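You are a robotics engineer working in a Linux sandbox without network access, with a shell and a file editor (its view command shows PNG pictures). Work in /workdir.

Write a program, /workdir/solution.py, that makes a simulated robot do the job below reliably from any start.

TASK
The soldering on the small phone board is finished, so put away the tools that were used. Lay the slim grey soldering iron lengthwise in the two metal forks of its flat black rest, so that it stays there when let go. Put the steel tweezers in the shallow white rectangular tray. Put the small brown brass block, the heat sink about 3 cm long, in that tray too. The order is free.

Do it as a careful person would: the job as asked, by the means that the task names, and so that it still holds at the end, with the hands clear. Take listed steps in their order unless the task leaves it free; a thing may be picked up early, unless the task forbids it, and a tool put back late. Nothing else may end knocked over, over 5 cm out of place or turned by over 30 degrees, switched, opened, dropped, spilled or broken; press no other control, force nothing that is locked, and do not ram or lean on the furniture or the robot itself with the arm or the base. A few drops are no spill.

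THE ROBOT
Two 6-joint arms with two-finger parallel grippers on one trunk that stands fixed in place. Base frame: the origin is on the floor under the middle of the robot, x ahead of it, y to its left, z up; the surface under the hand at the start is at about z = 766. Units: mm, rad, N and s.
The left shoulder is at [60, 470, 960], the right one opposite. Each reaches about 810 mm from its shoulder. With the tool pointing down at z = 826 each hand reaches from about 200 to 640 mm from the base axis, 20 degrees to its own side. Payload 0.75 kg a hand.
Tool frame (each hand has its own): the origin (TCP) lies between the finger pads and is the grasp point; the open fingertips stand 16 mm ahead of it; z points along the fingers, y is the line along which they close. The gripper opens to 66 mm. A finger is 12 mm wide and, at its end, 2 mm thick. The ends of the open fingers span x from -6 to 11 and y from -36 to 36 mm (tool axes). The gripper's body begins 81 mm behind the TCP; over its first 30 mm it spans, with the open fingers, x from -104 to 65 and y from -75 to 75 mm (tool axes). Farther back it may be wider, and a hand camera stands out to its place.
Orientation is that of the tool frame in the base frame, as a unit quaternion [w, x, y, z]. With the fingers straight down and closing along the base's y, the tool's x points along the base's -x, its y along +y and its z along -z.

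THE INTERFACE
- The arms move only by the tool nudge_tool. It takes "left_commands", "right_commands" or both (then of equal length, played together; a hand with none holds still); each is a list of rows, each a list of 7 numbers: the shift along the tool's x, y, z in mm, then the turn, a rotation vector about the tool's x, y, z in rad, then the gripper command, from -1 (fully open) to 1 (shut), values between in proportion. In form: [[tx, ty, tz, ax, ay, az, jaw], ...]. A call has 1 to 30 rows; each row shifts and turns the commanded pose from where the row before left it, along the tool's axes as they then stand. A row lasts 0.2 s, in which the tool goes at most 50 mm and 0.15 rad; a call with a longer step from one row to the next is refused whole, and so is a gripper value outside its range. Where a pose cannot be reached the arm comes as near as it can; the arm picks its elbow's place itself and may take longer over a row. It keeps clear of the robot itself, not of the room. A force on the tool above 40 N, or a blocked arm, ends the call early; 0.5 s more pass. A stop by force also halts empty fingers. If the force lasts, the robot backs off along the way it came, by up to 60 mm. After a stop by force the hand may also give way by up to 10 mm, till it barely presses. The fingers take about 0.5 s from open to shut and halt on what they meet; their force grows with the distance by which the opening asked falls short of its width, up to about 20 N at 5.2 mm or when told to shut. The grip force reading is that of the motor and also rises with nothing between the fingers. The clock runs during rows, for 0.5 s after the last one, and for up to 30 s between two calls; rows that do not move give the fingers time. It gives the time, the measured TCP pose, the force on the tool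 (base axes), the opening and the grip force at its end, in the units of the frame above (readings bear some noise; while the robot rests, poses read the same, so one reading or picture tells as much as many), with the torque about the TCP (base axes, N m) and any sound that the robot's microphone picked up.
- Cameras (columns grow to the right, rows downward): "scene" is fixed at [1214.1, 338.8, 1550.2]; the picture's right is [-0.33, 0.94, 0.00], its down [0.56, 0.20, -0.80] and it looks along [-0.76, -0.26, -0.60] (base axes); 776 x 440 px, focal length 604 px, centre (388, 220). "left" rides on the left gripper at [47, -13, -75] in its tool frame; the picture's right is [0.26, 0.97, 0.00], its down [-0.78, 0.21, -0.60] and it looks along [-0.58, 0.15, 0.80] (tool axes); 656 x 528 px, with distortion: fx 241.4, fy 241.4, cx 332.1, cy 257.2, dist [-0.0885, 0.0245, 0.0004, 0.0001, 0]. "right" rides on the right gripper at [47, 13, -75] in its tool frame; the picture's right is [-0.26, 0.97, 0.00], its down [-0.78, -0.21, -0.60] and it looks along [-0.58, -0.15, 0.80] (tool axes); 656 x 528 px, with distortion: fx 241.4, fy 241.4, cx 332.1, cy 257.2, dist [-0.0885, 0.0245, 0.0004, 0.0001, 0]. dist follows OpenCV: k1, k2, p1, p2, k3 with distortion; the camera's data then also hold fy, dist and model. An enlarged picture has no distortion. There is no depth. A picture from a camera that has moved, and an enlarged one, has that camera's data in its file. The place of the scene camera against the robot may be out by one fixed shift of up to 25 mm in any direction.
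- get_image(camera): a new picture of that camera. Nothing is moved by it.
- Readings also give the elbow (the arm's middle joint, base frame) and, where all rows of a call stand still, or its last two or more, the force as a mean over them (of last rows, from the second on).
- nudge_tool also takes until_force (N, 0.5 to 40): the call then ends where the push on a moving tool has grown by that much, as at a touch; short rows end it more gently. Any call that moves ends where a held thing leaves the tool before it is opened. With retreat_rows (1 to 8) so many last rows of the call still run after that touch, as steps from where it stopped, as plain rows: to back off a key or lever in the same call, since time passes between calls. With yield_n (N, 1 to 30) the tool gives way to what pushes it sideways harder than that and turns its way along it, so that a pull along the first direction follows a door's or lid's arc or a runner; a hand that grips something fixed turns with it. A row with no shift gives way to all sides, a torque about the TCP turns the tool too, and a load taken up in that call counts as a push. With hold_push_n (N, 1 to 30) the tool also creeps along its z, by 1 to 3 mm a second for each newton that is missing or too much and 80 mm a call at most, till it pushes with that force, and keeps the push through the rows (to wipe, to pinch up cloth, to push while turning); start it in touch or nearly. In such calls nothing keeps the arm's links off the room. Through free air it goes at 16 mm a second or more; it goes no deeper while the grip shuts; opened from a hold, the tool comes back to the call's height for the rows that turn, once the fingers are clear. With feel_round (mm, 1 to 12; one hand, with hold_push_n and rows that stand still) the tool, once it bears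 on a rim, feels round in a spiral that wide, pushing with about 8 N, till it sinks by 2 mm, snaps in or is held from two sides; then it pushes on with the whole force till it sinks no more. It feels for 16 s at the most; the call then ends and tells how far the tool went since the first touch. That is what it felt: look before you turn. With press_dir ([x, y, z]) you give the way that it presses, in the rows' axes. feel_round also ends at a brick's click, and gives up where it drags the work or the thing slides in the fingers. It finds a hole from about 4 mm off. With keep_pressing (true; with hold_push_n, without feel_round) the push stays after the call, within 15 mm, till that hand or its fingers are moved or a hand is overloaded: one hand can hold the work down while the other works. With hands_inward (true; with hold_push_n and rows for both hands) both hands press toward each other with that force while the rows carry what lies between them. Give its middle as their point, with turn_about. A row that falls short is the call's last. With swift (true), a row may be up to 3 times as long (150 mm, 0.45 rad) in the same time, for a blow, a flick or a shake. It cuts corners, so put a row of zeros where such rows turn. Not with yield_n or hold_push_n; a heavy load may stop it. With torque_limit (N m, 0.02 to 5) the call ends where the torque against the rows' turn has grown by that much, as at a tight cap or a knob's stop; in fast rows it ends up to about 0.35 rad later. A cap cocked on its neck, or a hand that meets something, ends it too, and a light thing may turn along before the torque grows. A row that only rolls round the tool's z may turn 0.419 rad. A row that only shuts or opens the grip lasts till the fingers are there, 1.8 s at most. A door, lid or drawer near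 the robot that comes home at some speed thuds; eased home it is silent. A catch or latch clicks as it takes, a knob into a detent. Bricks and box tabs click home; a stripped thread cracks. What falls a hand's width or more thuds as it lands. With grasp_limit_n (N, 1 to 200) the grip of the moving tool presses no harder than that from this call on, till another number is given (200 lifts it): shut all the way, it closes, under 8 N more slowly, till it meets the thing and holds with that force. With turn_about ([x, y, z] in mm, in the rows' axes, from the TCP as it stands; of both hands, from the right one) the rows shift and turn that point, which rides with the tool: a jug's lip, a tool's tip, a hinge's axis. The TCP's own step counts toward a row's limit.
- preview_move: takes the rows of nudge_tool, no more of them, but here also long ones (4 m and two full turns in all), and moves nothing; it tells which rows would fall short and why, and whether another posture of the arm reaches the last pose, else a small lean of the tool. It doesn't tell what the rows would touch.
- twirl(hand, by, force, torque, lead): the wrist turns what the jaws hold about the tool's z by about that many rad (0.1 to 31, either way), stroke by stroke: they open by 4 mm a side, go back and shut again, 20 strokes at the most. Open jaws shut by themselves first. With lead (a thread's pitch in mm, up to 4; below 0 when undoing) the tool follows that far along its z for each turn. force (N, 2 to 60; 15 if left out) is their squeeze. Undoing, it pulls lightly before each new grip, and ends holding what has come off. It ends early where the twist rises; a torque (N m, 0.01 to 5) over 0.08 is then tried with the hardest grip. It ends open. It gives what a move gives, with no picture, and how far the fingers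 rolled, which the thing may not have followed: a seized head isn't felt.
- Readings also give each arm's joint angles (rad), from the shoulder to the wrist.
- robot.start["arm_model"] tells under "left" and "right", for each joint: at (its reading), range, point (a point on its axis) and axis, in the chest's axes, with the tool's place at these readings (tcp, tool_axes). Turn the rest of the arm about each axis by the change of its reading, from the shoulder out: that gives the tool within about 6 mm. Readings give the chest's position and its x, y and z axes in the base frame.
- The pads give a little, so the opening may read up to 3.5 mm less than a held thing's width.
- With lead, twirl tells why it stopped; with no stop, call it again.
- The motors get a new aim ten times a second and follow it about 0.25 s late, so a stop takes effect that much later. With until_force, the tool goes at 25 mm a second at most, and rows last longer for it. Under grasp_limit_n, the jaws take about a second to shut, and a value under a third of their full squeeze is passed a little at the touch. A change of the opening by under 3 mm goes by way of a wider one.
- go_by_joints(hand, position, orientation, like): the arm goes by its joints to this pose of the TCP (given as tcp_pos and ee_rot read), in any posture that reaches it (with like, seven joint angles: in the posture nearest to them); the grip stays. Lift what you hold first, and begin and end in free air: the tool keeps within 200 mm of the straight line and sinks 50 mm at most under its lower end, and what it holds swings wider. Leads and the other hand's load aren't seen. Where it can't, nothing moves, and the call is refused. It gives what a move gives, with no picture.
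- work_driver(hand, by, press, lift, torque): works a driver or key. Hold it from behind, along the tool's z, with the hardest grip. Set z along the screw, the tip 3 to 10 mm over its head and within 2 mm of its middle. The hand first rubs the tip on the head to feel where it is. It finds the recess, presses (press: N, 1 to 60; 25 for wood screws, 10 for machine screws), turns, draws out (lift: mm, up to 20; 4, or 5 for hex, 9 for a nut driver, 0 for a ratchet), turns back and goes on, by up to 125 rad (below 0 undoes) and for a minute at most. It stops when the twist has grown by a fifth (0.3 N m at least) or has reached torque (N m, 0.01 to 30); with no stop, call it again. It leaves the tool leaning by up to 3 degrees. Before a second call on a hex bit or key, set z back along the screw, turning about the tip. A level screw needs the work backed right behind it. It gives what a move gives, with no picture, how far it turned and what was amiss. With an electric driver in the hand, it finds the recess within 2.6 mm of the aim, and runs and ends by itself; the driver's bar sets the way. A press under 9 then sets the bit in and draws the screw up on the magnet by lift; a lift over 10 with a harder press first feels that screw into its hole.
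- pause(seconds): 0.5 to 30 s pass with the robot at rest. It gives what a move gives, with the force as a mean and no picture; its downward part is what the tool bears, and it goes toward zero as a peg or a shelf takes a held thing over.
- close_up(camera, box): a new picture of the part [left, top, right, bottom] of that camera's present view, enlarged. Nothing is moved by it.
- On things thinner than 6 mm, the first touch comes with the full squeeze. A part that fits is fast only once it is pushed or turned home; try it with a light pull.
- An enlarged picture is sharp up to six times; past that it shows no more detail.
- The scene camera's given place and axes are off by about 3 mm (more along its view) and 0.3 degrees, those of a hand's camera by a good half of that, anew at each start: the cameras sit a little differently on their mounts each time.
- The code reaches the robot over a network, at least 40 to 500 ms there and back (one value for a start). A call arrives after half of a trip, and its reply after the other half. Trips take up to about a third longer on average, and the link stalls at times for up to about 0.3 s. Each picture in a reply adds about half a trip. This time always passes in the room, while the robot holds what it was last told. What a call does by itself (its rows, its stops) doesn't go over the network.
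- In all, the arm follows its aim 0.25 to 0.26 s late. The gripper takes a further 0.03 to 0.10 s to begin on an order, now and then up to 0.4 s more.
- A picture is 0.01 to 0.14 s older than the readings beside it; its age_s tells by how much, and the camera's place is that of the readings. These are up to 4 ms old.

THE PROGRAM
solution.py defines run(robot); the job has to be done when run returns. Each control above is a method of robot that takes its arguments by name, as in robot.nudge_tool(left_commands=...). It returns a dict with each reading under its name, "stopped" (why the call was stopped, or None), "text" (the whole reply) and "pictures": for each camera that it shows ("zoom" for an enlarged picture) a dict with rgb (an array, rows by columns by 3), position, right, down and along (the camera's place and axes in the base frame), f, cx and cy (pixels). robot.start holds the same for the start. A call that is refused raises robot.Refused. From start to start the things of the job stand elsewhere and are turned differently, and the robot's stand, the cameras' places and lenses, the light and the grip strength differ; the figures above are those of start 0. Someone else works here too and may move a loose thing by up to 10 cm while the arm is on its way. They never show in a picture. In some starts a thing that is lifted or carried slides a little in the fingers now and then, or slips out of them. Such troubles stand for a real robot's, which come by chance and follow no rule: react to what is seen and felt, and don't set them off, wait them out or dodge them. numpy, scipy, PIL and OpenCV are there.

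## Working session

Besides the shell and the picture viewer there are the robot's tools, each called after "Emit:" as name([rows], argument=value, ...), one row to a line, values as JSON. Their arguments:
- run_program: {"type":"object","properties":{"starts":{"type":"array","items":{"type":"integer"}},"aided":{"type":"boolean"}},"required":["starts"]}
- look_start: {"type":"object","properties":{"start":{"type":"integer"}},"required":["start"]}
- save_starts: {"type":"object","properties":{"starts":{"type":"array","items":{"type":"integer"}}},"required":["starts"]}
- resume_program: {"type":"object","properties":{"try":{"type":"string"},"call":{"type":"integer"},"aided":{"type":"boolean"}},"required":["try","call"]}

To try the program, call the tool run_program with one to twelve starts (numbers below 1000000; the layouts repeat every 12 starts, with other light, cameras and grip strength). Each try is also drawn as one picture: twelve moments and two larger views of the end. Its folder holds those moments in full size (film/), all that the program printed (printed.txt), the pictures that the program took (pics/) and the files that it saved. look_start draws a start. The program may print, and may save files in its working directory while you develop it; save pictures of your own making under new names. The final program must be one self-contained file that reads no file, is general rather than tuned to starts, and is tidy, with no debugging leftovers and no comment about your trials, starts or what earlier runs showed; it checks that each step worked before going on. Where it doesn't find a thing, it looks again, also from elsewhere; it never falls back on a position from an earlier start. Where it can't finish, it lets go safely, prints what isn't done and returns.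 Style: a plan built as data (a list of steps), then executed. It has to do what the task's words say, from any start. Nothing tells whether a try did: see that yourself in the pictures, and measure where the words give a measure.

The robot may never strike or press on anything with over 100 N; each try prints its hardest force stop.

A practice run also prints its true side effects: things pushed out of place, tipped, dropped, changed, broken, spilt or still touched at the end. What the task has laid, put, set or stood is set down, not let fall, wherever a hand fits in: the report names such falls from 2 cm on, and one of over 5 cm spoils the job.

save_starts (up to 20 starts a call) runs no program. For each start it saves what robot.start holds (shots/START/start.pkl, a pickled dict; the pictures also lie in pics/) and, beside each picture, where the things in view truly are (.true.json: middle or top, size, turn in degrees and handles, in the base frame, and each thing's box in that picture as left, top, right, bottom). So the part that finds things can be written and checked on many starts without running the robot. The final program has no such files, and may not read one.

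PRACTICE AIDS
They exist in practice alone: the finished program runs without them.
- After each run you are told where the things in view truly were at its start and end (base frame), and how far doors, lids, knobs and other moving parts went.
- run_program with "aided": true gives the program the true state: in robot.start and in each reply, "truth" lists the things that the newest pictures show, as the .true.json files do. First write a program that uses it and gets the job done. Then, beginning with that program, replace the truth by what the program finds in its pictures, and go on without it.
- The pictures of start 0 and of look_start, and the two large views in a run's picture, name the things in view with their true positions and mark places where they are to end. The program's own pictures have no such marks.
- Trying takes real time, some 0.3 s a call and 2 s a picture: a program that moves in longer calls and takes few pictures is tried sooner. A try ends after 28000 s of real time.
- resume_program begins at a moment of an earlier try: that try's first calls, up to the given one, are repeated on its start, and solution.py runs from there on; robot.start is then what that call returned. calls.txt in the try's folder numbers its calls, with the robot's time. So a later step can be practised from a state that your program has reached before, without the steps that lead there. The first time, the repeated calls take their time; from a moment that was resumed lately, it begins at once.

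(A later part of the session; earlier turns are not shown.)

```bash
cd /workdir && cat src/55_plan.py && cat src/30_shapes.py
```

```text
# ---------------------------------------------------------------- where to grip, and where to set down

Grasp = namedtuple("Grasp", "arm hold tool")           # tool: the tool's pose in the thing's frame
OPEN_BY, RELEASE_BY = 13.0, 8.0                        # how much wider than the thing the fingers come and go


def finger_points(opening):
    points = np.array([(x, opening / 2 + y, z) for z in (16, 12, 7, 0, -10, -22) for y in (0, 3.3 - 0.13 * z)
                       for x in np.linspace(-4.1 + 0.18 * z, 13.3 - 0.3 * z, 5)])
    return np.vstack([points, points * (1, -1, 1)])


def distance(points, kind, pose):
    """How near the points come to a thing; below 0 where they are inside one of its boxes."""
    points = pose.inverse()(points)
    return gaps(points, kind.boxes).min() if kind.boxes else norm(points[:, None] - kind.points[::9]).min() - 1.5


def footprints(points):
    """A search tree of where these points are, as seen from above."""
    return KDTree(np.vstack([points[:, :2], (9999, 9999)]))


def crowding(room):
    """The cost of leaving the fingers only so much room."""
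    return 0.3 * max(0, 6 - room) ** 2 if room > -0.5 else np.inf


def posture(arm, tool, fence):
    """The cost of a tool pose: for the arm's strain, for leaning, and for a gripper's body that comes low,
    or near the fence, which is the y beyond which tall things stand."""
    body = tool(np.vstack(BODY))
    headroom, leeway = body[:, 2].min() - MAT, fence - body[:, 1].max()
    if headroom < 24 or leeway < 0:
        return np.inf
    lean = np.arccos(np.clip(-tool.R[2, 2], -1, 1))
    return (arm.strain(tool.moved(-arm.offset)) + (lean / 0.3) ** 2 + (max(0, 55 - headroom) / 15) ** 2
            + (max(0, 25 - leeway) / 12) ** 2)


def ways_to_grip(kind, pose):
    """Tool poses that put the pads on a thing, each with its cost and its hold."""
    leans = np.arange(-20, 26 if kind.rolls else 46, 5) * DEG
    skews = np.array([0, -7, 7, -14, 14]) * DEG
    for hold, side, lean, skew in product(kind.holds, (1, -1), leans, skews):
        across, point = side * pose.R @ hold.across, pose(hold.point)
        if abs(across[2]) < 0.6:
            yaw = bearing(across) - np.pi / 2 + (0 if kind.rolls else skew)
            axes = pointing(yaw, lean)
            tool = Pose(point - axes @ PAD, axes)
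            tool = tool.raised(point[2] - hold.depth - tool(TIP_CORNERS)[:, 2].min())
            if kind.rolls:
                tool = tool.swung(point, skew * pose.R[:, 0]).raised(6 * abs(skew))
            yield hold.cost + abs(skew) * (6 if kind.rolls else 20), hold, tool


def seat_in_forks():
    """The iron's pose in the rest's frame: its barrel in the low fork, its steel shaft in the high one."""
    shaft = 56.0
    return level(*(FORK_SEATS[1] + (-shaft, 0, iron_radius(shaft))))


def berths_in_forks(pose, outline, others):
    """Poses in the rest's frame for the iron, each with its cost."""
    return [(0.0, seat_in_forks() @ Pose(0 * UP, turn(roll * DEG * EX))) for roll in range(-40, 41, 4)]


def lies_in_forks(kind, pose):
    """Whether the iron, at this pose in the rest's frame, lies on the seats of both forks."""
    if pose.R[0, 0] < 0.95 or abs(pose.R[2, 0]) > 2.2 * DEG:
        return False
    spots = (FORK_SEATS[:, 0] - pose.p[0]) / pose.R[0, 0]
    off = pose(np.outer(spots, EX)) - FORK_SEATS - np.outer(iron_radius(spots), UP)
    return 48 < spots[1] < 75 and (abs(off) < (1, FORK_GAP + 1, 4)).all()


def berths_in_tray(pose, outline, others):
    """Poses in the tray's frame for a thing that now has this one, each with a cost for the lack of room round it."""
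    flat = pose.levelled().R
    outline = outline @ flat.T
    height = TRAY_FLOOR - outline[:, 2].min()
    outline = outline[outline[:, 2] + height < TRAY_RIM + 3, :2].astype(np.float32)
    outline = along(ring(cv2.convexHull(outline)[:, 0]), 3.0)[0]
    taken = footprints(others)
    berths = []
    for yaw in wrap(np.arange(0, 2 * np.pi, 3 / norm(outline).max())):
        points = outline @ turn(yaw * UP)[:2, :2].T
        low, high = -TRAY_INSIDE - points.min(0), TRAY_INSIDE - points.max(0)
        if (low < high).all():
            spots = lattice(np.linspace(low[0], high[0], 24), np.linspace(low[1], high[1], 15))
            room = np.minimum(np.minimum(spots - low, high - spots).min(1),
                              taken.query(spots[:, None] + points)[0].min(1) - 1.5)
            for half in np.split(np.arange(len(spots)), 2):
                k = half[room[half].argmax()]
                if room[k] > 0:
                    berths.append((30 / (1 + room[k]) + 0.4 * abs(yaw),
                                   level(*spots[k], height, yaw) @ Pose(0 * UP, flat)))
    return berths


def lies_in_tray(kind, pose):
    """Whether a thing, at this pose in the tray's frame, is down below the rim on every side."""
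    points = pose(kind.points)
    beyond = np.hstack([points[:, :2] - TRAY_INSIDE, -points[:, :2] - TRAY_INSIDE]).T
    return all(side.max() < 4 and points[side > side.max() - 3, 2].min() < TRAY_RIM - 1.5 for side in beyond)


# ---------------------------------------------------------------- shapes
# A shape is a function of the eye's place that gives points on its visible edges, and their directions.
# Each thing's x runs along its length, toward the tips of the iron and of the tweezers.

def along(segments, spacing=2.0):
    points, directions = [], []
    for a, b in np.asarray(segments, float):
        count = max(2, round(norm(b - a) / spacing))
        points.append(a + (b - a) * (np.arange(count)[:, None] + 0.5) / count)
        directions.append(np.tile(unit(b - a), (count, 1)))
    return np.vstack(points), np.vstack(directions)


def hidden(points, eye, boxes):
    """Which points lie behind one of the boxes, each given by its lowest and its highest corner."""
    ray = eye - points + 1e-9
    covered = np.zeros(len(points), bool)
    for low, high in np.asarray(boxes, float):
        a, b = (low + 0.05 - points) / ray, (high - 0.05 - points) / ray
        covered |= np.maximum(np.minimum(a, b).max(1), 0) < np.maximum(a, b).min(1)
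    return covered


def gaps(points, boxes):
    """How far each point is from the nearest box; below 0 inside it."""
    low, high = np.transpose(boxes, (1, 0, 2))
    return np.maximum(low - points[:, None], points[:, None] - high).max(-1).min(-1)


def box_edges(box):
    corners = lattice(*zip(*box))
    return [(a, b) for a in corners for b in corners if (a != b).sum() == 1 and (a <= b).all()]


def solid(boxes, segments, spacing=2.0):
    points, directions = along(segments, spacing)

    def shape(eye):
        shown = ~hidden(points, eye, boxes)
        return points[shown], directions[shown]

    return shape


def ring(corners):
    return np.stack([corners, np.roll(corners, -1, 0)], 1)


BLOCK_SIDES, BLOCK_HALF = ring([(-11.6, 9.4, 0), (-11.5, -9.3, 0), (11.4, -7.5, 0), (13.0, 7.4, 0)]), 4.5


def block_shape(eye):
    facing = np.cross(BLOCK_SIDES[:, 1] - BLOCK_SIDES[:, 0], eye - BLOCK_SIDES[:, 0])[:, 2] < 0
    top = np.copysign(BLOCK_HALF, eye[2]) * UP
    posts = BLOCK_SIDES[facing != np.roll(facing, 1), :1] * 0.96 + [top, -top]
    return along(np.vstack([BLOCK_SIDES + top, BLOCK_SIDES[facing] - top, posts]), 1.5)


TRAY_INSIDE, TRAY_FLOOR, TRAY_RIM = np.array([58.0, 38.0]), 2.0, 12.0
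TRAY_BOXES = [((-60, -40, 0), (60, 40, 2)), ((-60, -40, 0), (-58, 40, 12)), ((58, -40, 0), (60, 40, 12)),
              ((-60, -40, 0), (60, -38, 12)), ((-60, 38, 0), (60, 40, 12))]
tray_shape = solid(TRAY_BOXES, [*box_edges(((-60, -40, 0), (60, 40, 12))),
                                *ring([(58, 38, 12), (-58, 38, 12), (-58, -38, 12), (58, -38, 12)])])

FORK_SEATS, FORK_GAP, PRONG = np.array([(-56.0, 0, 16.5), (27.0, 0, 20.5)]), 11.5, 16.0
REST_BOXES = [((-85, -34.7, -6), (85, 34.7, 0))] + [
    ((x - 3, y0, z0), (x + 3, y1, z1)) for x, _, z in FORK_SEATS
    for y0, y1, z0, z1 in ((-20, 20, 0, z), (-20, -FORK_GAP, z, z + PRONG), (FORK_GAP, 20, z, z + PRONG))]
rest_shape = solid(REST_BOXES, [edge for box in REST_BOXES for edge in box_edges(box)])

IRON_PROFILE = np.array([(-97, 3), (-63, 5.4), (-58, 6.3), (3.5, 6.8), (12, 7.3), (30, 6.8), (41, 8.2), (46, 8.2),
                         (50, 2.6), (78, 2.6), (95, 0.3)])
IRON_RINGS = lattice((-63.0, 3.5, 50.0, 78.0), np.linspace(-1, 1, 11))


def iron_radius(x):
    return np.interp(x, *IRON_PROFILE.T)


def iron_shape(eye):
    distance, facing = norm(eye[1:]), bearing(eye[1:])

    def surface(x, angle):
        return np.stack([x, iron_radius(x) * np.cos(facing + angle), iron_radius(x) * np.sin(facing + angle)], -1)

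    x = np.tile(np.r_[-94:46:2.0, 52:92:2.0], 2)
    rim = np.arccos(np.minimum(iron_radius(x) / distance, 1)) * np.repeat([1, -1], len(x) // 2)
    joint, angle = IRON_RINGS.T
    points = np.vstack([surface(x, rim), surface(joint, angle)])
    return points, unit(np.vstack([surface(x + 0.5, rim), surface(joint, angle + 0.05)]) - points)


TWEEZERS_PROFILE = np.array([(-60, 4.7), (-42, 4.8), (-20, 5), (0, 4.8), (20, 3.8), (40, 2), (60, 0.5)])
LEAF, SPREAD = 1.2, 0.094


def tweezers_leaves(spread):
    """The outer top edges of the two leaves, which stand on edge."""
    x, z = TWEEZERS_PROFILE.T
    return [np.c_[x, side * (LEAF + spread * np.maximum(x - x[1], 0)), z] for side in (1, -1)]


def tweezers_shape(eye, spread=SPREAD):
    near, far = tweezers_leaves(spread)
    lines = [near, far]
    if abs(eye[1]) > 0.3 * abs(eye[2]):
        lines.append(near * (1, 1, -1))
    if spread and abs(eye[1]) < 3 * abs(eye[2]):
        lines += [near[2:] - LEAF * EY, far[2:] + LEAF * EY]
    sides = along([pair for line in lines for pair in zip(line, line[1:])])
    ends = along([(near[0], far[0]), (near[-1], near[-1] - LEAF * EY), (far[-1], far[-1] + LEAF * EY)], 0.3)
    return [np.vstack(part) * np.copysign(1, [1, eye[1], eye[2]]) for part in zip(sides, ends)]


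# The gripper, in the tool frame.
WIDE, EMPTY = 66.0, 0.5              # its full opening, and the opening under which it holds nothing
PAD = np.array([3.6, 0.0, 12.5])
TIP_CORNERS = np.array([(-1.25, 0, 16), (8.5, 0, 16)])
BODY = [lattice((-30, 30), (-76, 76), (-135, -70)), lattice((-104, 0), (-35, 35), (-150, -81)),
        lattice((0, 66), (-35, 35), (-150, -72)), lattice((-45, 45), (-45, 45), (-260, -120))]


def fingers_shape(opening):
    """The outline of the fingertips as their own hand's camera sees it."""
    lines = np.array([TIP_CORNERS, ((-1.25, 0, 16), (-4.85, 0, -4)), ((8.5, 1.2, 16), (14.5, 3.8, -4))])
    lines = lines + opening / 2 * EY
    return solid([], np.vstack([lines, lines * (1, -1, 1)]), 1.0)


def finger_parts(opening, own_camera):
    """Convex point sets that hold what the gripper hides from its own camera, or from another."""
    tip = lattice((-2.5, 9.5), (-0.7, 2), (17,))
    knee = lattice((-13, 26), (-0.7, 10), (-36,))
    root = np.vstack([lattice((-16, 32), (-1, 14), (-34, -52)),
                      lattice((-200 if own_camera else -30, 28), (-3, 30), (-72,))])
    parts = [(np.vstack(part) + opening / 2 * EY) * (1, side, 1)
             for side in (1, -1) for part in ((tip, knee), (knee, root))]
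    return parts if own_camera else parts + BODY


# ---------------------------------------------------------------- kinds of things

def tone(rgb):
    """Log brightness, redness and blueness of white-balanced colours."""
    logs = np.log(rgb + 0.03)
    return np.stack([logs.mean(-1), logs[..., 0] - logs[..., 1], logs[..., 2] - logs[..., 1]], -1)


class Paint(namedtuple("Paint", "tone tolerance")):
    def likeness(self, tones):
        return 1 / (1 + norm((tones - self.tone) / self.tolerance) ** 4)


SLATE = Paint((-0.62, -0.08, 0.21), (0.45, 0.11, 0.11))
BLACK = Paint((-1.15, -0.02, 0.06), (0.45, 0.1, 0.13))
BRASS = Paint((-0.75, 0.05, -0.29), (0.55, 0.14, 0.17))
WHITE = Paint((-0.05, -0.02, 0.01), (0.35, 0.1, 0.12))
STEEL = Paint((-0.6, 0.0, -0.12), (0.8, 0.2, 0.3))

# A place to grip a thing, in its frame; the fingertips go down by depth past the point.
Hold = namedtuple("Hold", "point across width depth cost")


class Kind:
    """What is known of a thing beforehand.

    paints: its colours, each with points that show it.  stances: the ways in which it may lie on level ground.
    sure: the support that nothing else on a bench gives to its shape.  boxes: what it hides other things behind.
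    holds: where to grip it.  gripped: its shape in the fingers.  landing: the shape to make room for.
    """

    def __init__(self, name, shape, paints, stances, sure, boxes=(), holds=(), gripped=None, landing=None, rolls=False):
        self.name, self.shape, self.paints, self.stances, self.sure = name, shape, paints, stances, sure
        self.boxes, self.holds, self.gripped, self.rolls = boxes, holds, gripped or shape, rolls
        eyes = [eye for eye in lattice((0,), (-900, 1, 900), (-900, 1, 900)) if norm(eye) > 9]
        self.points = np.vstack([shape(eye)[0] for eye in eyes])
        self.landing = np.vstack([(landing or shape)(eye)[0] for eye in eyes])
        self.radius = norm(self.points).max()


def on_side(height, axis, pitch=0.0):
    return Pose(height * UP, turn(pitch * EY) @ turn(np.pi / 2 * axis))


TRAY = Kind("tray", tray_shape, [(WHITE, lattice(range(-45, 46, 15), (-24, 0, 24), (2,)))],
            [level(0, 0, -2)], 0.6, TRAY_BOXES)
REST = Kind("iron rest", rest_shape, [(BLACK, lattice((-76, -35, -15, 5, 58, 76), (-26, 0, 26), (0,)))],
            [level(0, 0, 14)], 0.56, REST_BOXES)
IRON = Kind("soldering iron", iron_shape,
            [(SLATE, lattice(range(-56, 0, 6), (0,), (0,))), (BLACK, lattice(range(10, 45, 6), (0,), (0,)))],
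            [level(0, 0, 7)], 0.63, rolls=True,
            holds=[Hold((x, 0, 0), EY, 13.2, 5.0, abs(x) / 40) for x in (-47, -14, -4, 20)])
TWEEZERS = Kind("tweezers", tweezers_shape, [(STEEL, lattice(range(-58, -35, 3), (0,), (3,)))],
                [level(0, 0, 5), on_side(5.4, EX, -SPREAD)], 0.67,
                gripped=partial(tweezers_shape, spread=0), landing=partial(tweezers_shape, spread=SPREAD / 2),
                holds=[Hold((x, 0, 0), across, 11.0, 2.0, abs(x) / 15) for x in (-10, 0, 9) for across in (EY, UP)])
BLOCK = Kind("heat sink", block_shape, [(BRASS, lattice((-8, -3, 3, 8), (-4, 0, 4), (4,)))],
             [level(0, 0, BLOCK_HALF), on_side(8.5, EX)], 0.59,
             holds=[Hold((0, 0, 0), across, width, 2.0, 0.0) for across, width in ((EY, 17.5), (EX, 24.5), (UP, 9.0))])
```

```bash
cd /workdir && cat src/10_head.py src/50_arm.py; ls runs/016_start90/show*_2[01]*.jpg
```

```text
"""Put away the soldering tools: the iron into its rest, the tweezers and the heat sink into the tray.

The arms' readings are too rough for this, so all is measured in a bench frame: close-ups of the
scene camera give a map of the bench, each hand picture is located against that map, and wire
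models of the things are fitted to the pictures' edges. Units are mm and rad.
"""
from collections import Counter, namedtuple
from contextlib import suppress
from functools import cached_property, partial
from itertools import chain, product

import cv2
import numpy as np
from scipy import sparse
from scipy.spatial import KDTree

MAT = 769.5                          # height of the work mat in the bench frame
AREA = (230, 790, -330, 400)         # the part of the bench that the arms can serve: x0, x1, y0, y1
EX, EY, UP = np.eye(3)
DEG = np.pi / 180


class Setback(Exception):
    """A step did not work; the job that it belongs to may be begun again."""


class Moved(Setback):
    """A thing is not where it was last seen."""


# ---------------------------------------------------------------- geometry

def norm(v):
    return np.linalg.norm(v, axis=-1)


def unit(v):
    v = np.asarray(v, float)
    return v / np.maximum(norm(v), 1e-9)[..., None]


def turn(vector):
    """The rotation matrix of a rotation vector."""
    return cv2.Rodrigues(np.array(vector, float))[0]


def turn_vector(matrix):
    return cv2.Rodrigues(np.array(matrix, float))[0].ravel()


def wrap(angle):
    return (angle + np.pi) % (2 * np.pi) - np.pi


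def bearing(v):
    return np.arctan2(v[1], v[0])


def lattice(*values):
    return np.array(list(product(*values)), float)


class Pose(namedtuple("Pose", "p R")):
    """A frame: its origin p, and its axes as the columns of R."""

    def __call__(self, points):
        return np.asarray(points, float) @ self.R.T + self.p

    def __matmul__(self, other):
        return Pose(self(other.p), self.R @ other.R)

    def __sub__(self, other):
        """The shift and the turn that take the other frame to this one."""
        return np.r_[self.p - other.p, turn_vector(self.R @ other.R.T)]

    def inverse(self):
        return Pose(-self.R.T @ self.p, self.R.T)

    def moved(self, step):
        return Pose(self.p + step[:3], turn(step[3:6]) @ self.R)

    def swung(self, point, vector):
        rotation = turn(vector)
        return Pose(point + rotation @ (self.p - point), rotation @ self.R)

    def raised(self, height):
        return Pose(self.p + height * UP, self.R)

    def levelled(self):
        """The frame with its steepest axis set upright."""
        axis = self.R[:, abs(self.R[2]).argmax()]
        return self.swung(self.p, unit(np.cross(axis, UP) * axis[2]) * np.arccos(min(abs(axis[2]), 1)))


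def level(x, y, z, yaw=0.0):
    return Pose(np.array([x, y, z], float), turn(yaw * UP))


def bench_grid(step, z):
    x, y = np.meshgrid(np.arange(AREA[0], AREA[1], step), np.arange(AREA[2], AREA[3], step), indexing="ij")
    return np.stack([x, y, np.full(x.shape, z)], -1)


# ---------------------------------------------------------------- the arms

def pointing(yaw, lean=0.0, roll=0.0):
    """Tool axes with the fingers down and the camera looking toward yaw; lean swings the fingers that way."""
    return turn(yaw * UP) @ turn(roll * EX) @ turn(-lean * EY) @ np.diag([-1.0, 1, -1])


Fix = namedtuple("Fix", "read camera covariance")


class Arm:
    """One arm, moved to poses of the bench frame in spite of its soft joints and its rough readings."""

    # How far the command must lead each joint to turn it backward, and forward, against friction and weight.
    LEADS = np.array([(-3, -28, -2, -4, -13, -4), (3, 15, 14, 4, -2, 4)]) / 1000
    # Expected errors of the readings: of the six joints, and the shift and the turn of the bench frame.
    DOUBTS = np.r_[np.array([0.7, 0.7, 0.9, 2.2, 2.2, 2.6]) * DEG, 18, 18, 5, 0.01, 0.01, 0.01]

    def __init__(self, robot, name):
        self.robot, self.name, self.side = robot, name, 1 if name == "left" else -1
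        model = robot.start["arm_model"][name]
        joints = np.vstack([np.array(model["point"])[[1, 3, 5]], model["tcp"]]) + robot.start["chest position"]
        self.shoulder, self.links = joints[0], norm(np.diff(joints, axis=0))
        self.note(robot.start)
        self.command, self.jaw = self.read, -1.0
        self.mount = self.read.inverse() @ View(robot.start["pictures"][name]).pose
        self.leads, self.fixes, self.offset = self.LEADS.copy(), [], np.zeros(6)
        self.load, self.grip = None, None           # the kind of thing held, and its pose in the tool frame
        self.release = WIDE                         # the opening that lets it go

    def note(self, reply):
        w, *v = reply[self.name + "_ee_rot"]
        self.read = Pose(np.array(reply[self.name + "_tcp_pos"], float), turn(unit(v) * 2 * np.arctan2(norm(v), w)))
        self.opening = reply[self.name + "_opening"]

    def calibrate(self, views):
        """Find how the camera sits to the fingertips, from its views of them, which are posed in the tool frame."""
        fingers = best(fit(fingers_shape(self.opening), level(x, y, 0), views, (2, 2, 2, 0.002, 0.002, 0.002), 2.0)
                       for x, y in lattice((-2, 0, 2), (-2, 0, 2)))
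        LOG("mount", self.name, fingers.pose.p, fingers.support)  #DEV
        self.mount = fingers.pose.inverse() @ self.mount

    def wrist(self, tool):
        return tool.p - self.links[2] * tool.R[:, 2]

    def joints(self, tool):
        """The joints' angles, axes and points for a tool pose, with the elbow up."""
        upper, lower, _ = self.links
        wrist, fingers = self.wrist(tool), tool.R[:, 2]
        span = norm(wrist - self.shoulder)
        ahead, side, _ = turn(bearing(wrist - self.shoulder) * UP).T
        rise = np.arccos(np.clip((upper ** 2 + span ** 2 - lower ** 2) / (2 * upper * span), -1, 1))
        elbow = self.shoulder + turn(-rise * side) @ (wrist - self.shoulder) * upper / span
        forearm = unit(wrist - elbow)
        hinge = unit(np.cross(forearm, fingers))
        axes = np.array([UP, side, side, forearm, hinge, fingers])
        before = np.array([EX, UP, elbow - self.shoulder, side, forearm, hinge])
        after = np.array([ahead, elbow - self.shoulder, forearm, hinge, fingers, tool.R[:, 1]])
        angles = np.arctan2((np.cross(before, after) * axes).sum(1), (before * after).sum(1))
        return angles, axes, np.array([self.shoulder, self.shoulder, elbow, wrist, wrist, wrist])

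    def parts(self):
        """Convex point sets that hold the gripper and the forearm."""
        tool, cube = self.tool, lattice(*[(-32, 32)] * 3)
        forearm = np.vstack([joint + cube for joint in self.joints(tool)[2][2:4]])
        return [tool(part) for part in finger_parts(self.opening, False)] + [forearm]

    def strain(self, tool):
        """How awkward a pose, as it would be read, is for the arm: 0 when easy, infinite when out of the question."""
        angles = self.joints(tool)[0]
        span = norm(self.wrist(tool) - self.shoulder)
        if span > 592 or angles[1] > 1.39 or not 0.15 < angles[4] < 2.1 or abs(angles[5]) > 2.85:
            return np.inf
        return (max(0, span - 515) / 25) ** 2 + (max(0, 0.6 - angles[4]) / 0.2) ** 2 + (angles[5] / 2.4) ** 4

    def error(self, read):
        """What must be added to a read pose to get the true one, as the located pictures, the near ones most, tell."""
        def basis(pose):
            _, axes, points = self.joints(pose)
            axes, points = np.vstack([axes, np.eye(3)]), np.vstack([points, np.tile([450, 0, MAT], (3, 1))])
            turns = np.hstack([np.cross(axes, pose.p - points), axes]).T
            return np.hstack([turns[:, :6], np.eye(6, 3), turns[:, 6:]])

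        normal, pull = np.diag(self.DOUBTS ** -2), np.zeros(12)
        for fix in self.fixes:
            tool = fix.camera @ self.mount.inverse()
            lever = np.eye(6)
            lever[:3, 3:] = np.cross(np.eye(3), tool.p - fix.camera.p).T
            away = norm((read - fix.read) * np.repeat([1, 100], 3))
            unmodelled = np.diag(np.repeat([0.15, 0.001], 3) * (1 + away / 25)) ** 2
            slope = basis(fix.read)
            weighted = slope.T @ np.linalg.inv(lever @ fix.covariance @ lever.T + unmodelled)
            normal, pull = normal + weighted @ slope, pull + weighted @ (tool - fix.read)
        return basis(read) @ np.linalg.solve(normal, pull)

    @property
    def tool(self):
        return self.read.moved(self.error(self.read))

    def reading(self, tool):
        """What the arm will read when the tool is at this pose."""
        return tool.moved(-self.error(tool.moved(-self.error(tool))))

    def led(self, pose, leads):
        """The command whose joints lead those of the pose by so much."""
        _, axes, points = self.joints(pose)
        for point, vector in zip(points[::-1], (axes * leads[:, None])[::-1]):
            pose = pose.swung(point, vector)
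        return pose

    def send(self, commands, jaws=None):
        """Play the commanded poses, a row each. Gives whether they ran to their end."""
        rows, before = [], (self.command, self.jaw)
        for k, pose in enumerate(commands):
            step = self.command.inverse() @ pose
            self.command, self.jaw = pose, self.jaw if jaws is None else jaws[k]
            rows.append([float(value) for value in (*step.p, *turn_vector(step.R), self.jaw)])
            if len(rows) == 30 or k == len(commands) - 1:
                try:
                    reply = self.robot.nudge_tool(**{self.name + "_commands": rows})
                except self.robot.Refused as refusal:
                    self.command, self.jaw = before
                    raise Setback(str(refusal)) from refusal
                before = self.command, self.jaw
                self.note(reply)
                if reply["stopped"] or "out of reach" in reply["text"]:
                    LOG("STOP", reply["stopped"], reply["text"][reply["text"].find("chest axes"):])  #DEV
                    self.command = self.read
                    return False
                rows = []
        return True

    def path(self, aim, pace):
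        """Poses from here to the aim, in a straight line, turning the way that the wrist can."""
        start = self.read

        def heading(pose):
            outward = bearing(pose.p - self.shoulder)
            return outward + wrap(bearing(pose.R[:, 1]) - np.pi / 2 - outward)

        spin = (heading(aim) - heading(start)) * UP
        tilt = turn_vector(turn(-spin) @ aim.R @ start.R.T)
        length = max(norm(aim.p - start.p), 280 * (norm(spin) + norm(tilt)))
        shares = (1 - np.cos(np.linspace(0, np.pi, 3 + int(np.pi / 2 * length / pace)))) / 2
        return [Pose(start.p + s * (aim.p - start.p), turn(s * spin) @ turn(s * tilt) @ start.R) for s in shares]

    def stroke(self, aim, pace):
        """Go to a read pose once, each joint led by its friction, and learn from where the joints come to rest."""
        path = self.path(aim, pace)
        angles = np.array([self.joints(pose)[0] for pose in path])
        steps = np.diff(angles, axis=0)
        ways = np.sign(steps) * (abs(steps).sum(0) > [0.0005, 0.0006, 0.001, 0.002, 0.002, 0.003])
        middle, half = self.leads.mean(0), np.diff(self.leads, axis=0)[0] / 2
        commands = [self.led(pose, middle + half * way) for pose, way in zip(path, [ways[0] * 0.8, *ways])]
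        if not self.send(commands + [commands[-1], self.led(aim, middle)]):
            return False
        short = angles[-1] - self.joints(self.read)[0]
        self.leads = np.clip(self.leads + 0.8 * short * (ways[-1] == [[-1], [1]]),
                             self.LEADS - 0.016, self.LEADS + 0.016)
        LOG("  stroke", self.name, len(commands), ways[-1].astype(int), (short * 1000).round(1), "miss", (aim - self.read)[:3], quiet=1)  #DEV
        return True

    def move(self, tool, pace=28.0, within=6.0, strokes=5):
        """Bring the tool to a pose of the bench frame. pace: the longest step, in mm a row."""
        aim, stops = self.reading(tool), 0
        span = self.wrist(aim) - self.shoulder
        excess = max(0, norm(span) - self.links[:2].sum() + 8)
        if excess > 25:
            raise Setback(f"the {self.name} arm does not reach")
        aim = Pose(aim.p - unit(span) * excess, aim.R)
        for _ in range(strokes):
            stops += not self.stroke(aim, pace)
            if self.load and self.opening < EMPTY:
                self.load = None
                self.open(self.release, rows=4)
                raise Setback("it slipped out of the fingers")
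            miss = norm((aim - self.read) * np.repeat([1, 60], 3))
            if miss < within or stops > 2:
                break
        if miss > within + 12:
            raise Setback(f"the {self.name} arm was held up")

    def open(self, opening, rows=1):
        jaws = np.linspace(1 - 2 * self.opening / WIDE, 1 - 2 * opening / WIDE, rows + 1).clip(-1, 1)
        self.send([self.command] * (rows + 2), [*jaws[1:], jaws[-1], jaws[-1]])

    def travel(self, goal):
        """Take the empty hand to a pose, over all that stands on the mat."""
        tool = self.tool
        if tool.p[2] < MAT + 85:
            self.move(tool.raised(MAT + 95 - tool.p[2]), 20)
        self.move(goal.raised(max(0, MAT + 95 - goal.p[2])), 38)

    def park(self):
        """Draw the empty hand back. It first leaves the bench's side: upward at the start, later inward."""
        tool, home = self.tool, Pose(np.array([250.0, 230 * self.side, 1060]), pointing(0))
        if norm(tool.p - home.p) > 30:
            outward = self.side * tool.p[1] - 150
            if outward > 0 and self.fixes:
                self.travel(Pose(tool.p - min(outward, 60) * self.side * EY, tool.R))
            elif outward > 0 and tool.p[2] < home.p[2]:
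                self.move(tool.raised(home.p[2] - tool.p[2]))
            self.travel(home)
        if self.opening < WIDE - 1:
            self.open(WIDE)


runs/016_start90/show000_21.jpg
runs/016_start90/show001_21.jpg
runs/016_start90/show002_21.jpg
runs/016_start90/show003_21.jpg
runs/016_start90/show004_21.jpg
runs/016_start90/show042_203.jpg
runs/016_start90/show043_209.jpg
runs/016_start90/show044_217.jpg
```

```bash
cd /workdir && python3 -c "
import cv2,numpy as np
ims=[cv2.imread('runs/016_start90/'+n) for n in ('show042_203.jpg','show043_209.jpg','show044_217.jpg')]
cv2.imwrite('view/a.png',np.vstack(ims))"
```

```text
(no output)
```

View /workdir/view/a.png

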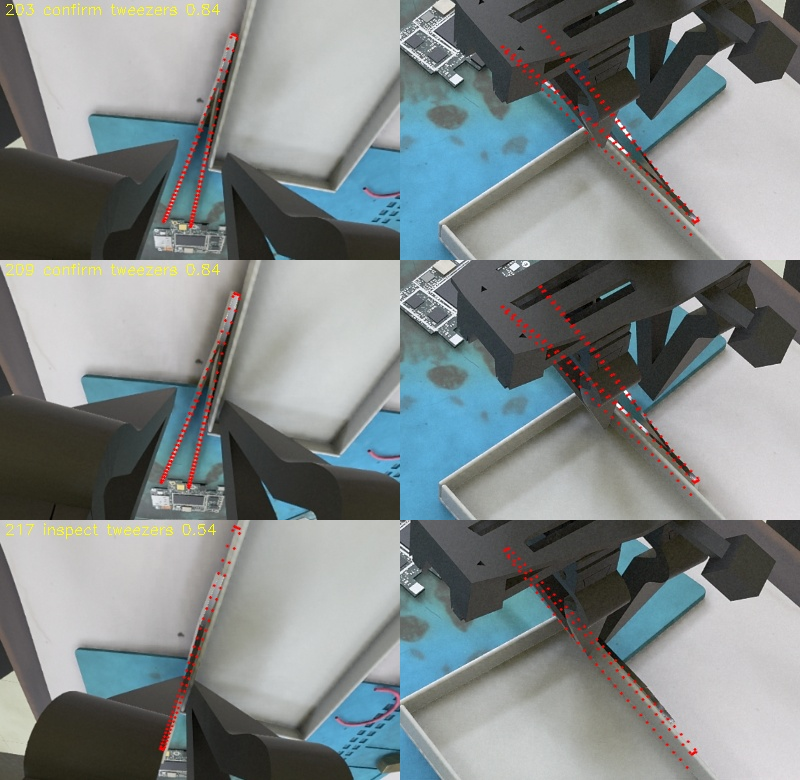

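```bash
cd /workdir && for s in 86 87 88 89; do echo == $s; grep "SETBACK\|check \|closed\|FAULT\|^[0-9]* [0-9]*s grasp\|STOP" runs/016_start$s/log.txt | cut -c1-170; done; ls runs/016_start86 | grep -v "show\|pkl"; ls runs/016_start86/film; python3 - <<'E'
import cv2,numpy as np,glob
ims=[]
for s in (86,87,88,89):
    f=sorted(glob.glob(f'/workdir/runs/016_start{s}/show*.jpg'))
    ims.append(np.hstack([cv2.imread(f[-2])[:, :400],cv2.imread(f[-1])[:, :400]]))
cv2.imwrite('/workdir/view/a.png',np.vstack([np.hstack(ims[:2]),np.hstack(ims[2:])]))
E
```

```text
== 86
21 32s grasp right ((-47 0 0) [0. 1. 0.] 13.2 5. 1.175) 1.779 [331.98 -81.27 783.88] yaw 65 z [-0. -0. -1.] span 487 q [ 0.95  0.89  1.28  0.    0.96 -0.18]
41 95s closed 11.6
46 104s FAULT (carry soldering iron) 18 30
47 111s STOP injected chest axes: [[1.0, 0.0, 0.0], [0.0, 1.0, 0.0], [0.0, 0.0, 1.0]]
48 115s SETBACK it slipped out of the fingers
75 152s grasp right ((-47 0 0) [0. 1. 0.] 13.2 5. 1.175) 2.773 [333.53 -57.12 783.58] yaw 56 z [-0. -0. -1.] span 508 q [0.97 0.95 1.15 0.   1.03 0.01]
96 215s closed 11.9
99 218s FAULT belief
106 235s SETBACK the iron rest is not where it was
137 305s STEP check soldering iron
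139 305s check True [-31.62  -0.91  23.32]@8.3,[0.41 7.62]
144 320s check True [-31.71  -1.11  23.1 ]@8.7,[0.63 7.49]
144 320s grasp left ((0 0 0) [0. 1. 0.] 11. 2. 0.) 6.454 [392.44 137.88 788.75] yaw -98 z [ 0.  0. -1.] span 476 q [-0.76  0.85  1.34  0.    0.95  0.91]
162 364s closed 2.9
167 375s FAULT (carry tweezers) 5 23
168 380s STOP injected chest axes: [[1.0, 0.0, 0.0], [0.0, 1.0, 0.0], [0.0, 0.0, 1.0]]
169 385s SETBACK it slipped out of the fingers
195 422s grasp left ((9 0 0) [0. 0. 1.] 11. 2. 0.6) 5.611 [394.52 135.2  790.08] yaw -88 z [ 0. -0. -1.] span 480 q [-0.76  0.86  1.31  0.    0.97  0.74]
216 488s closed 8.4
219 491s FAULT belief
224 503s SETBACK the tray is not where it was
261 576s STEP check tweezers
263 576s check True [-6.17 -4.93  9.39]@-148.7,[ 4.37 57.11]
274 601s check True [-4.5  -5.2   9.72]@-149.0,[ 4.02 57.14]
274 601s grasp left ((0 0 0) [1. 0. 0.] 24.5 2. 0.) 12.684 [592.42  91.3  789.8 ] yaw -43 z [ 0.37 -0.34 -0.87] span 563 q [-0.57  1.19  0.76 -0.14  0.68  0.22]
302 653s closed 23.5
314 677s FAULT (carry heat sink) 15 30
315 684s STOP injected chest axes: [[1.0, 0.0, 0.0], [0.0, 1.0, 0.0], [0.0, 0.0, 1.0]]
316 688s SETBACK it slipped out of the fingers
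340 721s grasp left ((0 0 0) [0. 1. 0.] 17.5 2. 0.) 9.644 [527.81 126.66 789.39] yaw -107 z [-0.05 -0.17 -0.98] span 579 q [-0.55  1.23  0.6  -0.18  1.27  1.33]
363 788s closed 16.2
392 842s STEP check heat sink
394 842s check True [-31.35  13.     6.04]@-36.7,[ 2.35 -1.13]
400 859s check True [-31.78  -1.36  22.94]@8.6,[0.53 7.41]
401 859s check True [-4.2  -3.53  7.78]@-149.1,[ 4.   57.15]
402 859s check True [-31.51  13.49   5.65]@-37.4,[ 1.84 -0.82]
== 87
24 42s grasp right ((-47 0 0) [0. 1. 0.] 13.2 5. 1.175) 1.279 [ 339.73 -117.08  783.49] yaw 67 z [ 0.  0. -1.] span 450 q [ 0.85  0.79  1.47  0.04  0.88 -0.26]
42 114s closed 11.9
47 124s FAULT (carry soldering iron) 14 30
48 132s STOP injected chest axes: [[1.0, 0.0, 0.0], [0.0, 1.0, 0.0], [0.0, 0.0, 1.0]]
49 135s SETBACK it slipped out of the fingers
74 179s grasp right ((20 0 0) [0. 1. 0.] 13.2 5. 0.5) 1.397 [375.02 -60.09 797.92] yaw 50 z [ 0.06  0.07 -1.  ] span 500 q [0.87 0.9  1.2  0.04 0.95 0.06]
94 248s closed 14.6
100 258s FAULT belief
107 277s SETBACK the iron rest is not where it was
141 365s STEP check soldering iron
143 365s check True [-30.6   -0.76  25.02]@7.6,[-0.54  4.15]
146 375s check True [-29.94  -0.39  24.33]@8.1,[0.23 3.97]
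146 375s grasp left ((0 0 0) [0. 1. 0.] 11. 2. 0.) 6.534 [396.2  104.05 788.07] yaw -98 z [ 0.01  0.09 -1.  ] span 523 q [-0.84  1.    1.06  0.06  1.15  0.85]
161 416s closed 1.1
167 431s FAULT (carry tweezers) 15 17
168 439s STOP injected chest axes: [[1.0, 0.0, 0.0], [0.0, 1.0, 0.0], [0.0, 0.0, 1.0]]
169 443s SETBACK it slipped out of the fingers
195 492s grasp left ((0 0 0) [1. 0. 0.] 24.5 2. 0.) 26.787 [596.13  67.11 790.13] yaw -9 z [ 0.57 -0.09 -0.82] span 586 q [-0.73  1.33  0.51  0.42  0.82 -0.77]
219 571s closed 23.8
230 596s FAULT (carry heat sink) 17 19
231 604s STOP injected chest axes: [[1.0, 0.0, 0.0], [0.0, 1.0, 0.0], [0.0, 0.0, 1.0]]
232 608s SETBACK it slipped out of the fingers
== 88
21 35s grasp right ((-47 0 0) [0. 1. 0.] 13.2 5. 1.175) 1.761 [322.56 -78.3  783.86] yaw 65 z [ 0. -0. -1.] span 486 q [ 0.93  0.89  1.28  0.05  0.97 -0.23]
38 96s closed 11.7
43 105s FAULT (carry soldering iron) 6 30
44 111s STOP injected chest axes: [[1.0, 0.0, 0.0], [0.0, 1.0, 0.0], [0.0, 0.0, 1.0]]
45 114s SETBACK it slipped out of the fingers
68 152s grasp right ((-47 0 0) [0. 1. 0.] 13.2 5. 1.175) 2.742 [320.64 -75.74 783.86] yaw 61 z [ 0. -0. -1.] span 486 q [ 0.94  0.89  1.28  0.05  0.97 -0.15]
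89 215s closed 12.1
92 218s FAULT belief
101 240s SETBACK the iron rest is not where it was
132 320s STEP check soldering iron
134 320s check True [-31.22   1.97  23.5 ]@5.8,[0.89 7.69]
139 334s check True [-31.2    2.03  23.52]@6.1,[1.08 7.7 ]
139 334s grasp left ((0 0 0) [0. 1. 0.] 11. 2. 0.) 5.973 [385.36 141.34 788.29] yaw -98 z [ 0. -0. -1.] span 475 q [-0.77  0.85  1.34  0.02  0.92  0.96]
158 379s closed 1.2
163 391s FAULT (carry tweezers) 19 25
164 399s STOP injected chest axes: [[1.0, 0.0, 0.0], [0.0, 1.0, 0.0], [0.0, 0.0, 1.0]]
165 402s SETBACK it slipped out of the fingers
193 450s grasp left ((0 0 0) [0. 1. 0.] 17.5 2. 0.) 9.699 [569.85 120.91 790.45] yaw -7 z [ 0.42 -0.05 -0.91] span 556 q [-0.66  1.15  0.81  0.32  0.79 -0.67]
217 523s closed 16.4
229 548s FAULT (carry heat sink) 12 20
230 554s STOP injected chest axes: [[1.0, 0.0, 0.0], [0.0, 1.0, 0.0], [0.0, 0.0, 1.0]]
231 558s SETBACK it slipped out of the fingers
== 89
23 39s grasp right ((-47 0 0) [0. 1. 0.] 13.2 5. 1.175) 1.754 [339.32 -82.12 784.07] yaw 65 z [-0.  0. -1.] span 485 q [ 0.93  0.89  1.28  0.03  0.95 -0.25]
39 102s closed 11.7
44 113s FAULT (carry soldering iron) 26 30
45 122s STOP injected chest axes: [[1.0, 0.0, 0.0], [0.0, 1.0, 0.0], [0.0, 0.0, 1.0]]
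46 126s SETBACK it slipped out of the fingers
72 171s grasp right ((-4 0 0) [0. 1. 0.] 13.2 5. 0.1) 1.68 [353.78  -0.67 788.23] yaw 54 z [ 0.1   0.14 -0.98] span 525 q [1.   1.01 1.04 0.01 0.9  0.02]
94 245s closed 12.4
99 252s FAULT belief
105 271s SETBACK the iron rest is not where it was
138 361s STEP check soldering iron
140 361s check True [-31.4   -0.62  23.52]@8.6,[0.53 7.75]
144 376s check True [-31.62  -1.17  23.1 ]@8.9,[0.63 7.64]
144 376s grasp left ((0 0 0) [0. 1. 0.] 11. 2. 0.) 6.227 [398.8  138.61 788.31] yaw -98 z [ 0. -0. -1.] span 471 q [-0.76  0.84  1.36 -0.01  0.91  0.9 ]
165 431s closed 1.6
170 443s FAULT (carry tweezers) 5 16
171 448s STOP injected chest axes: [[1.0, 0.0, 0.0], [0.0, 1.0, 0.0], [0.0, 0.0, 1.0]]
172 452s SETBACK it slipped out of the fingers
198 499s grasp left ((9 0 0) [0. 0. 1.] 11. 2. 0.6) 6.214 [407.61 132.76 792.35] yaw -114 z [-0.  0. -1.] span 482 q [-0.76  0.86  1.3  -0.01  0.95  1.19]
207 548s SETBACK the tweezers is not where it was
231 594s grasp left ((0 0 0) [0. 0. 1.] 11. 2. 0.) 6.588 [421.6  151.01 802.41] yaw -112 z [-0.03 -0.08 -1.  ] span 475 q [-0.67  0.82  1.34 -0.11  0.92  1.29]
249 661s closed 8.5
252 664s FAULT belief
256 675s SETBACK the tray is not where it was
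284 738s STEP check tweezers
286 738s check True [-0.07  2.36  8.64]@149.1,[ 3.63 57.17]
292 758s check True [-0.49  3.38  7.43]@149.0,[ 3.64 57.17]
292 758s grasp left ((0 0 0) [0. 1. 0.] 17.5 2. 0.) 3.881 [513.89 120.07 789.11] yaw -39 z [ 0.13 -0.11 -0.98] span 536 q [-0.64  1.04  0.97 -0.01  0.92  0.01]
300 776s SETBACK the heat sink is not where it was
325 822s grasp left ((0 0 0) [0. 1. 0.] 17.5 2. 0.) 4.882 [471.58  71.63 788.33] yaw -37 z [ 0.14 -0.1  -0.98] span 535 q [-0.77  1.04  0.98  0.02  0.92 -0.18]
349 894s closed 16.1
355 907s FAULT (carry heat sink) 5 15
356 913s STOP injected chest axes: [[1.0, 0.0, 0.0], [0.0, 1.0, 0.0], [0.0, 0.0, 1.0]]
357 916s SETBACK it slipped out of the fingers
380 957s grasp left ((0 0 0) [1. 0. 0.] 24.5 2. 0.) 7.795 [466.78 106.56 786.92] yaw 52 z [ 0.  0. -1.] span 542 q [-0.72  1.06  0.93 -0.01  1.12 -1.67]
403 1032s closed 23.7
430 1098s STEP check heat sink
432 1098s check True [-28.54 -16.73   5.71]@179.4,[0.96 0.34]
438 1115s check True [-31.94  -1.92  22.56]@8.8,[0.54 7.55]
439 1115s check True [-0.27  3.27  7.39]@149.1,[ 3.9  57.15]
440 1115s check True [-29.22 -14.44   4.19]@-179.0,[1.42 0.45]
calls.txt
film
film.png
log.txt
pics
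printed.txt
solution.py
00_0s.png
01_27s.png
02_86s.png
03_111s.png
04_140s.png
05_206s.png
06_277s.png
07_353s.png
08_457s.png
09_569s.png
10_702s.png
11_863s.png
```

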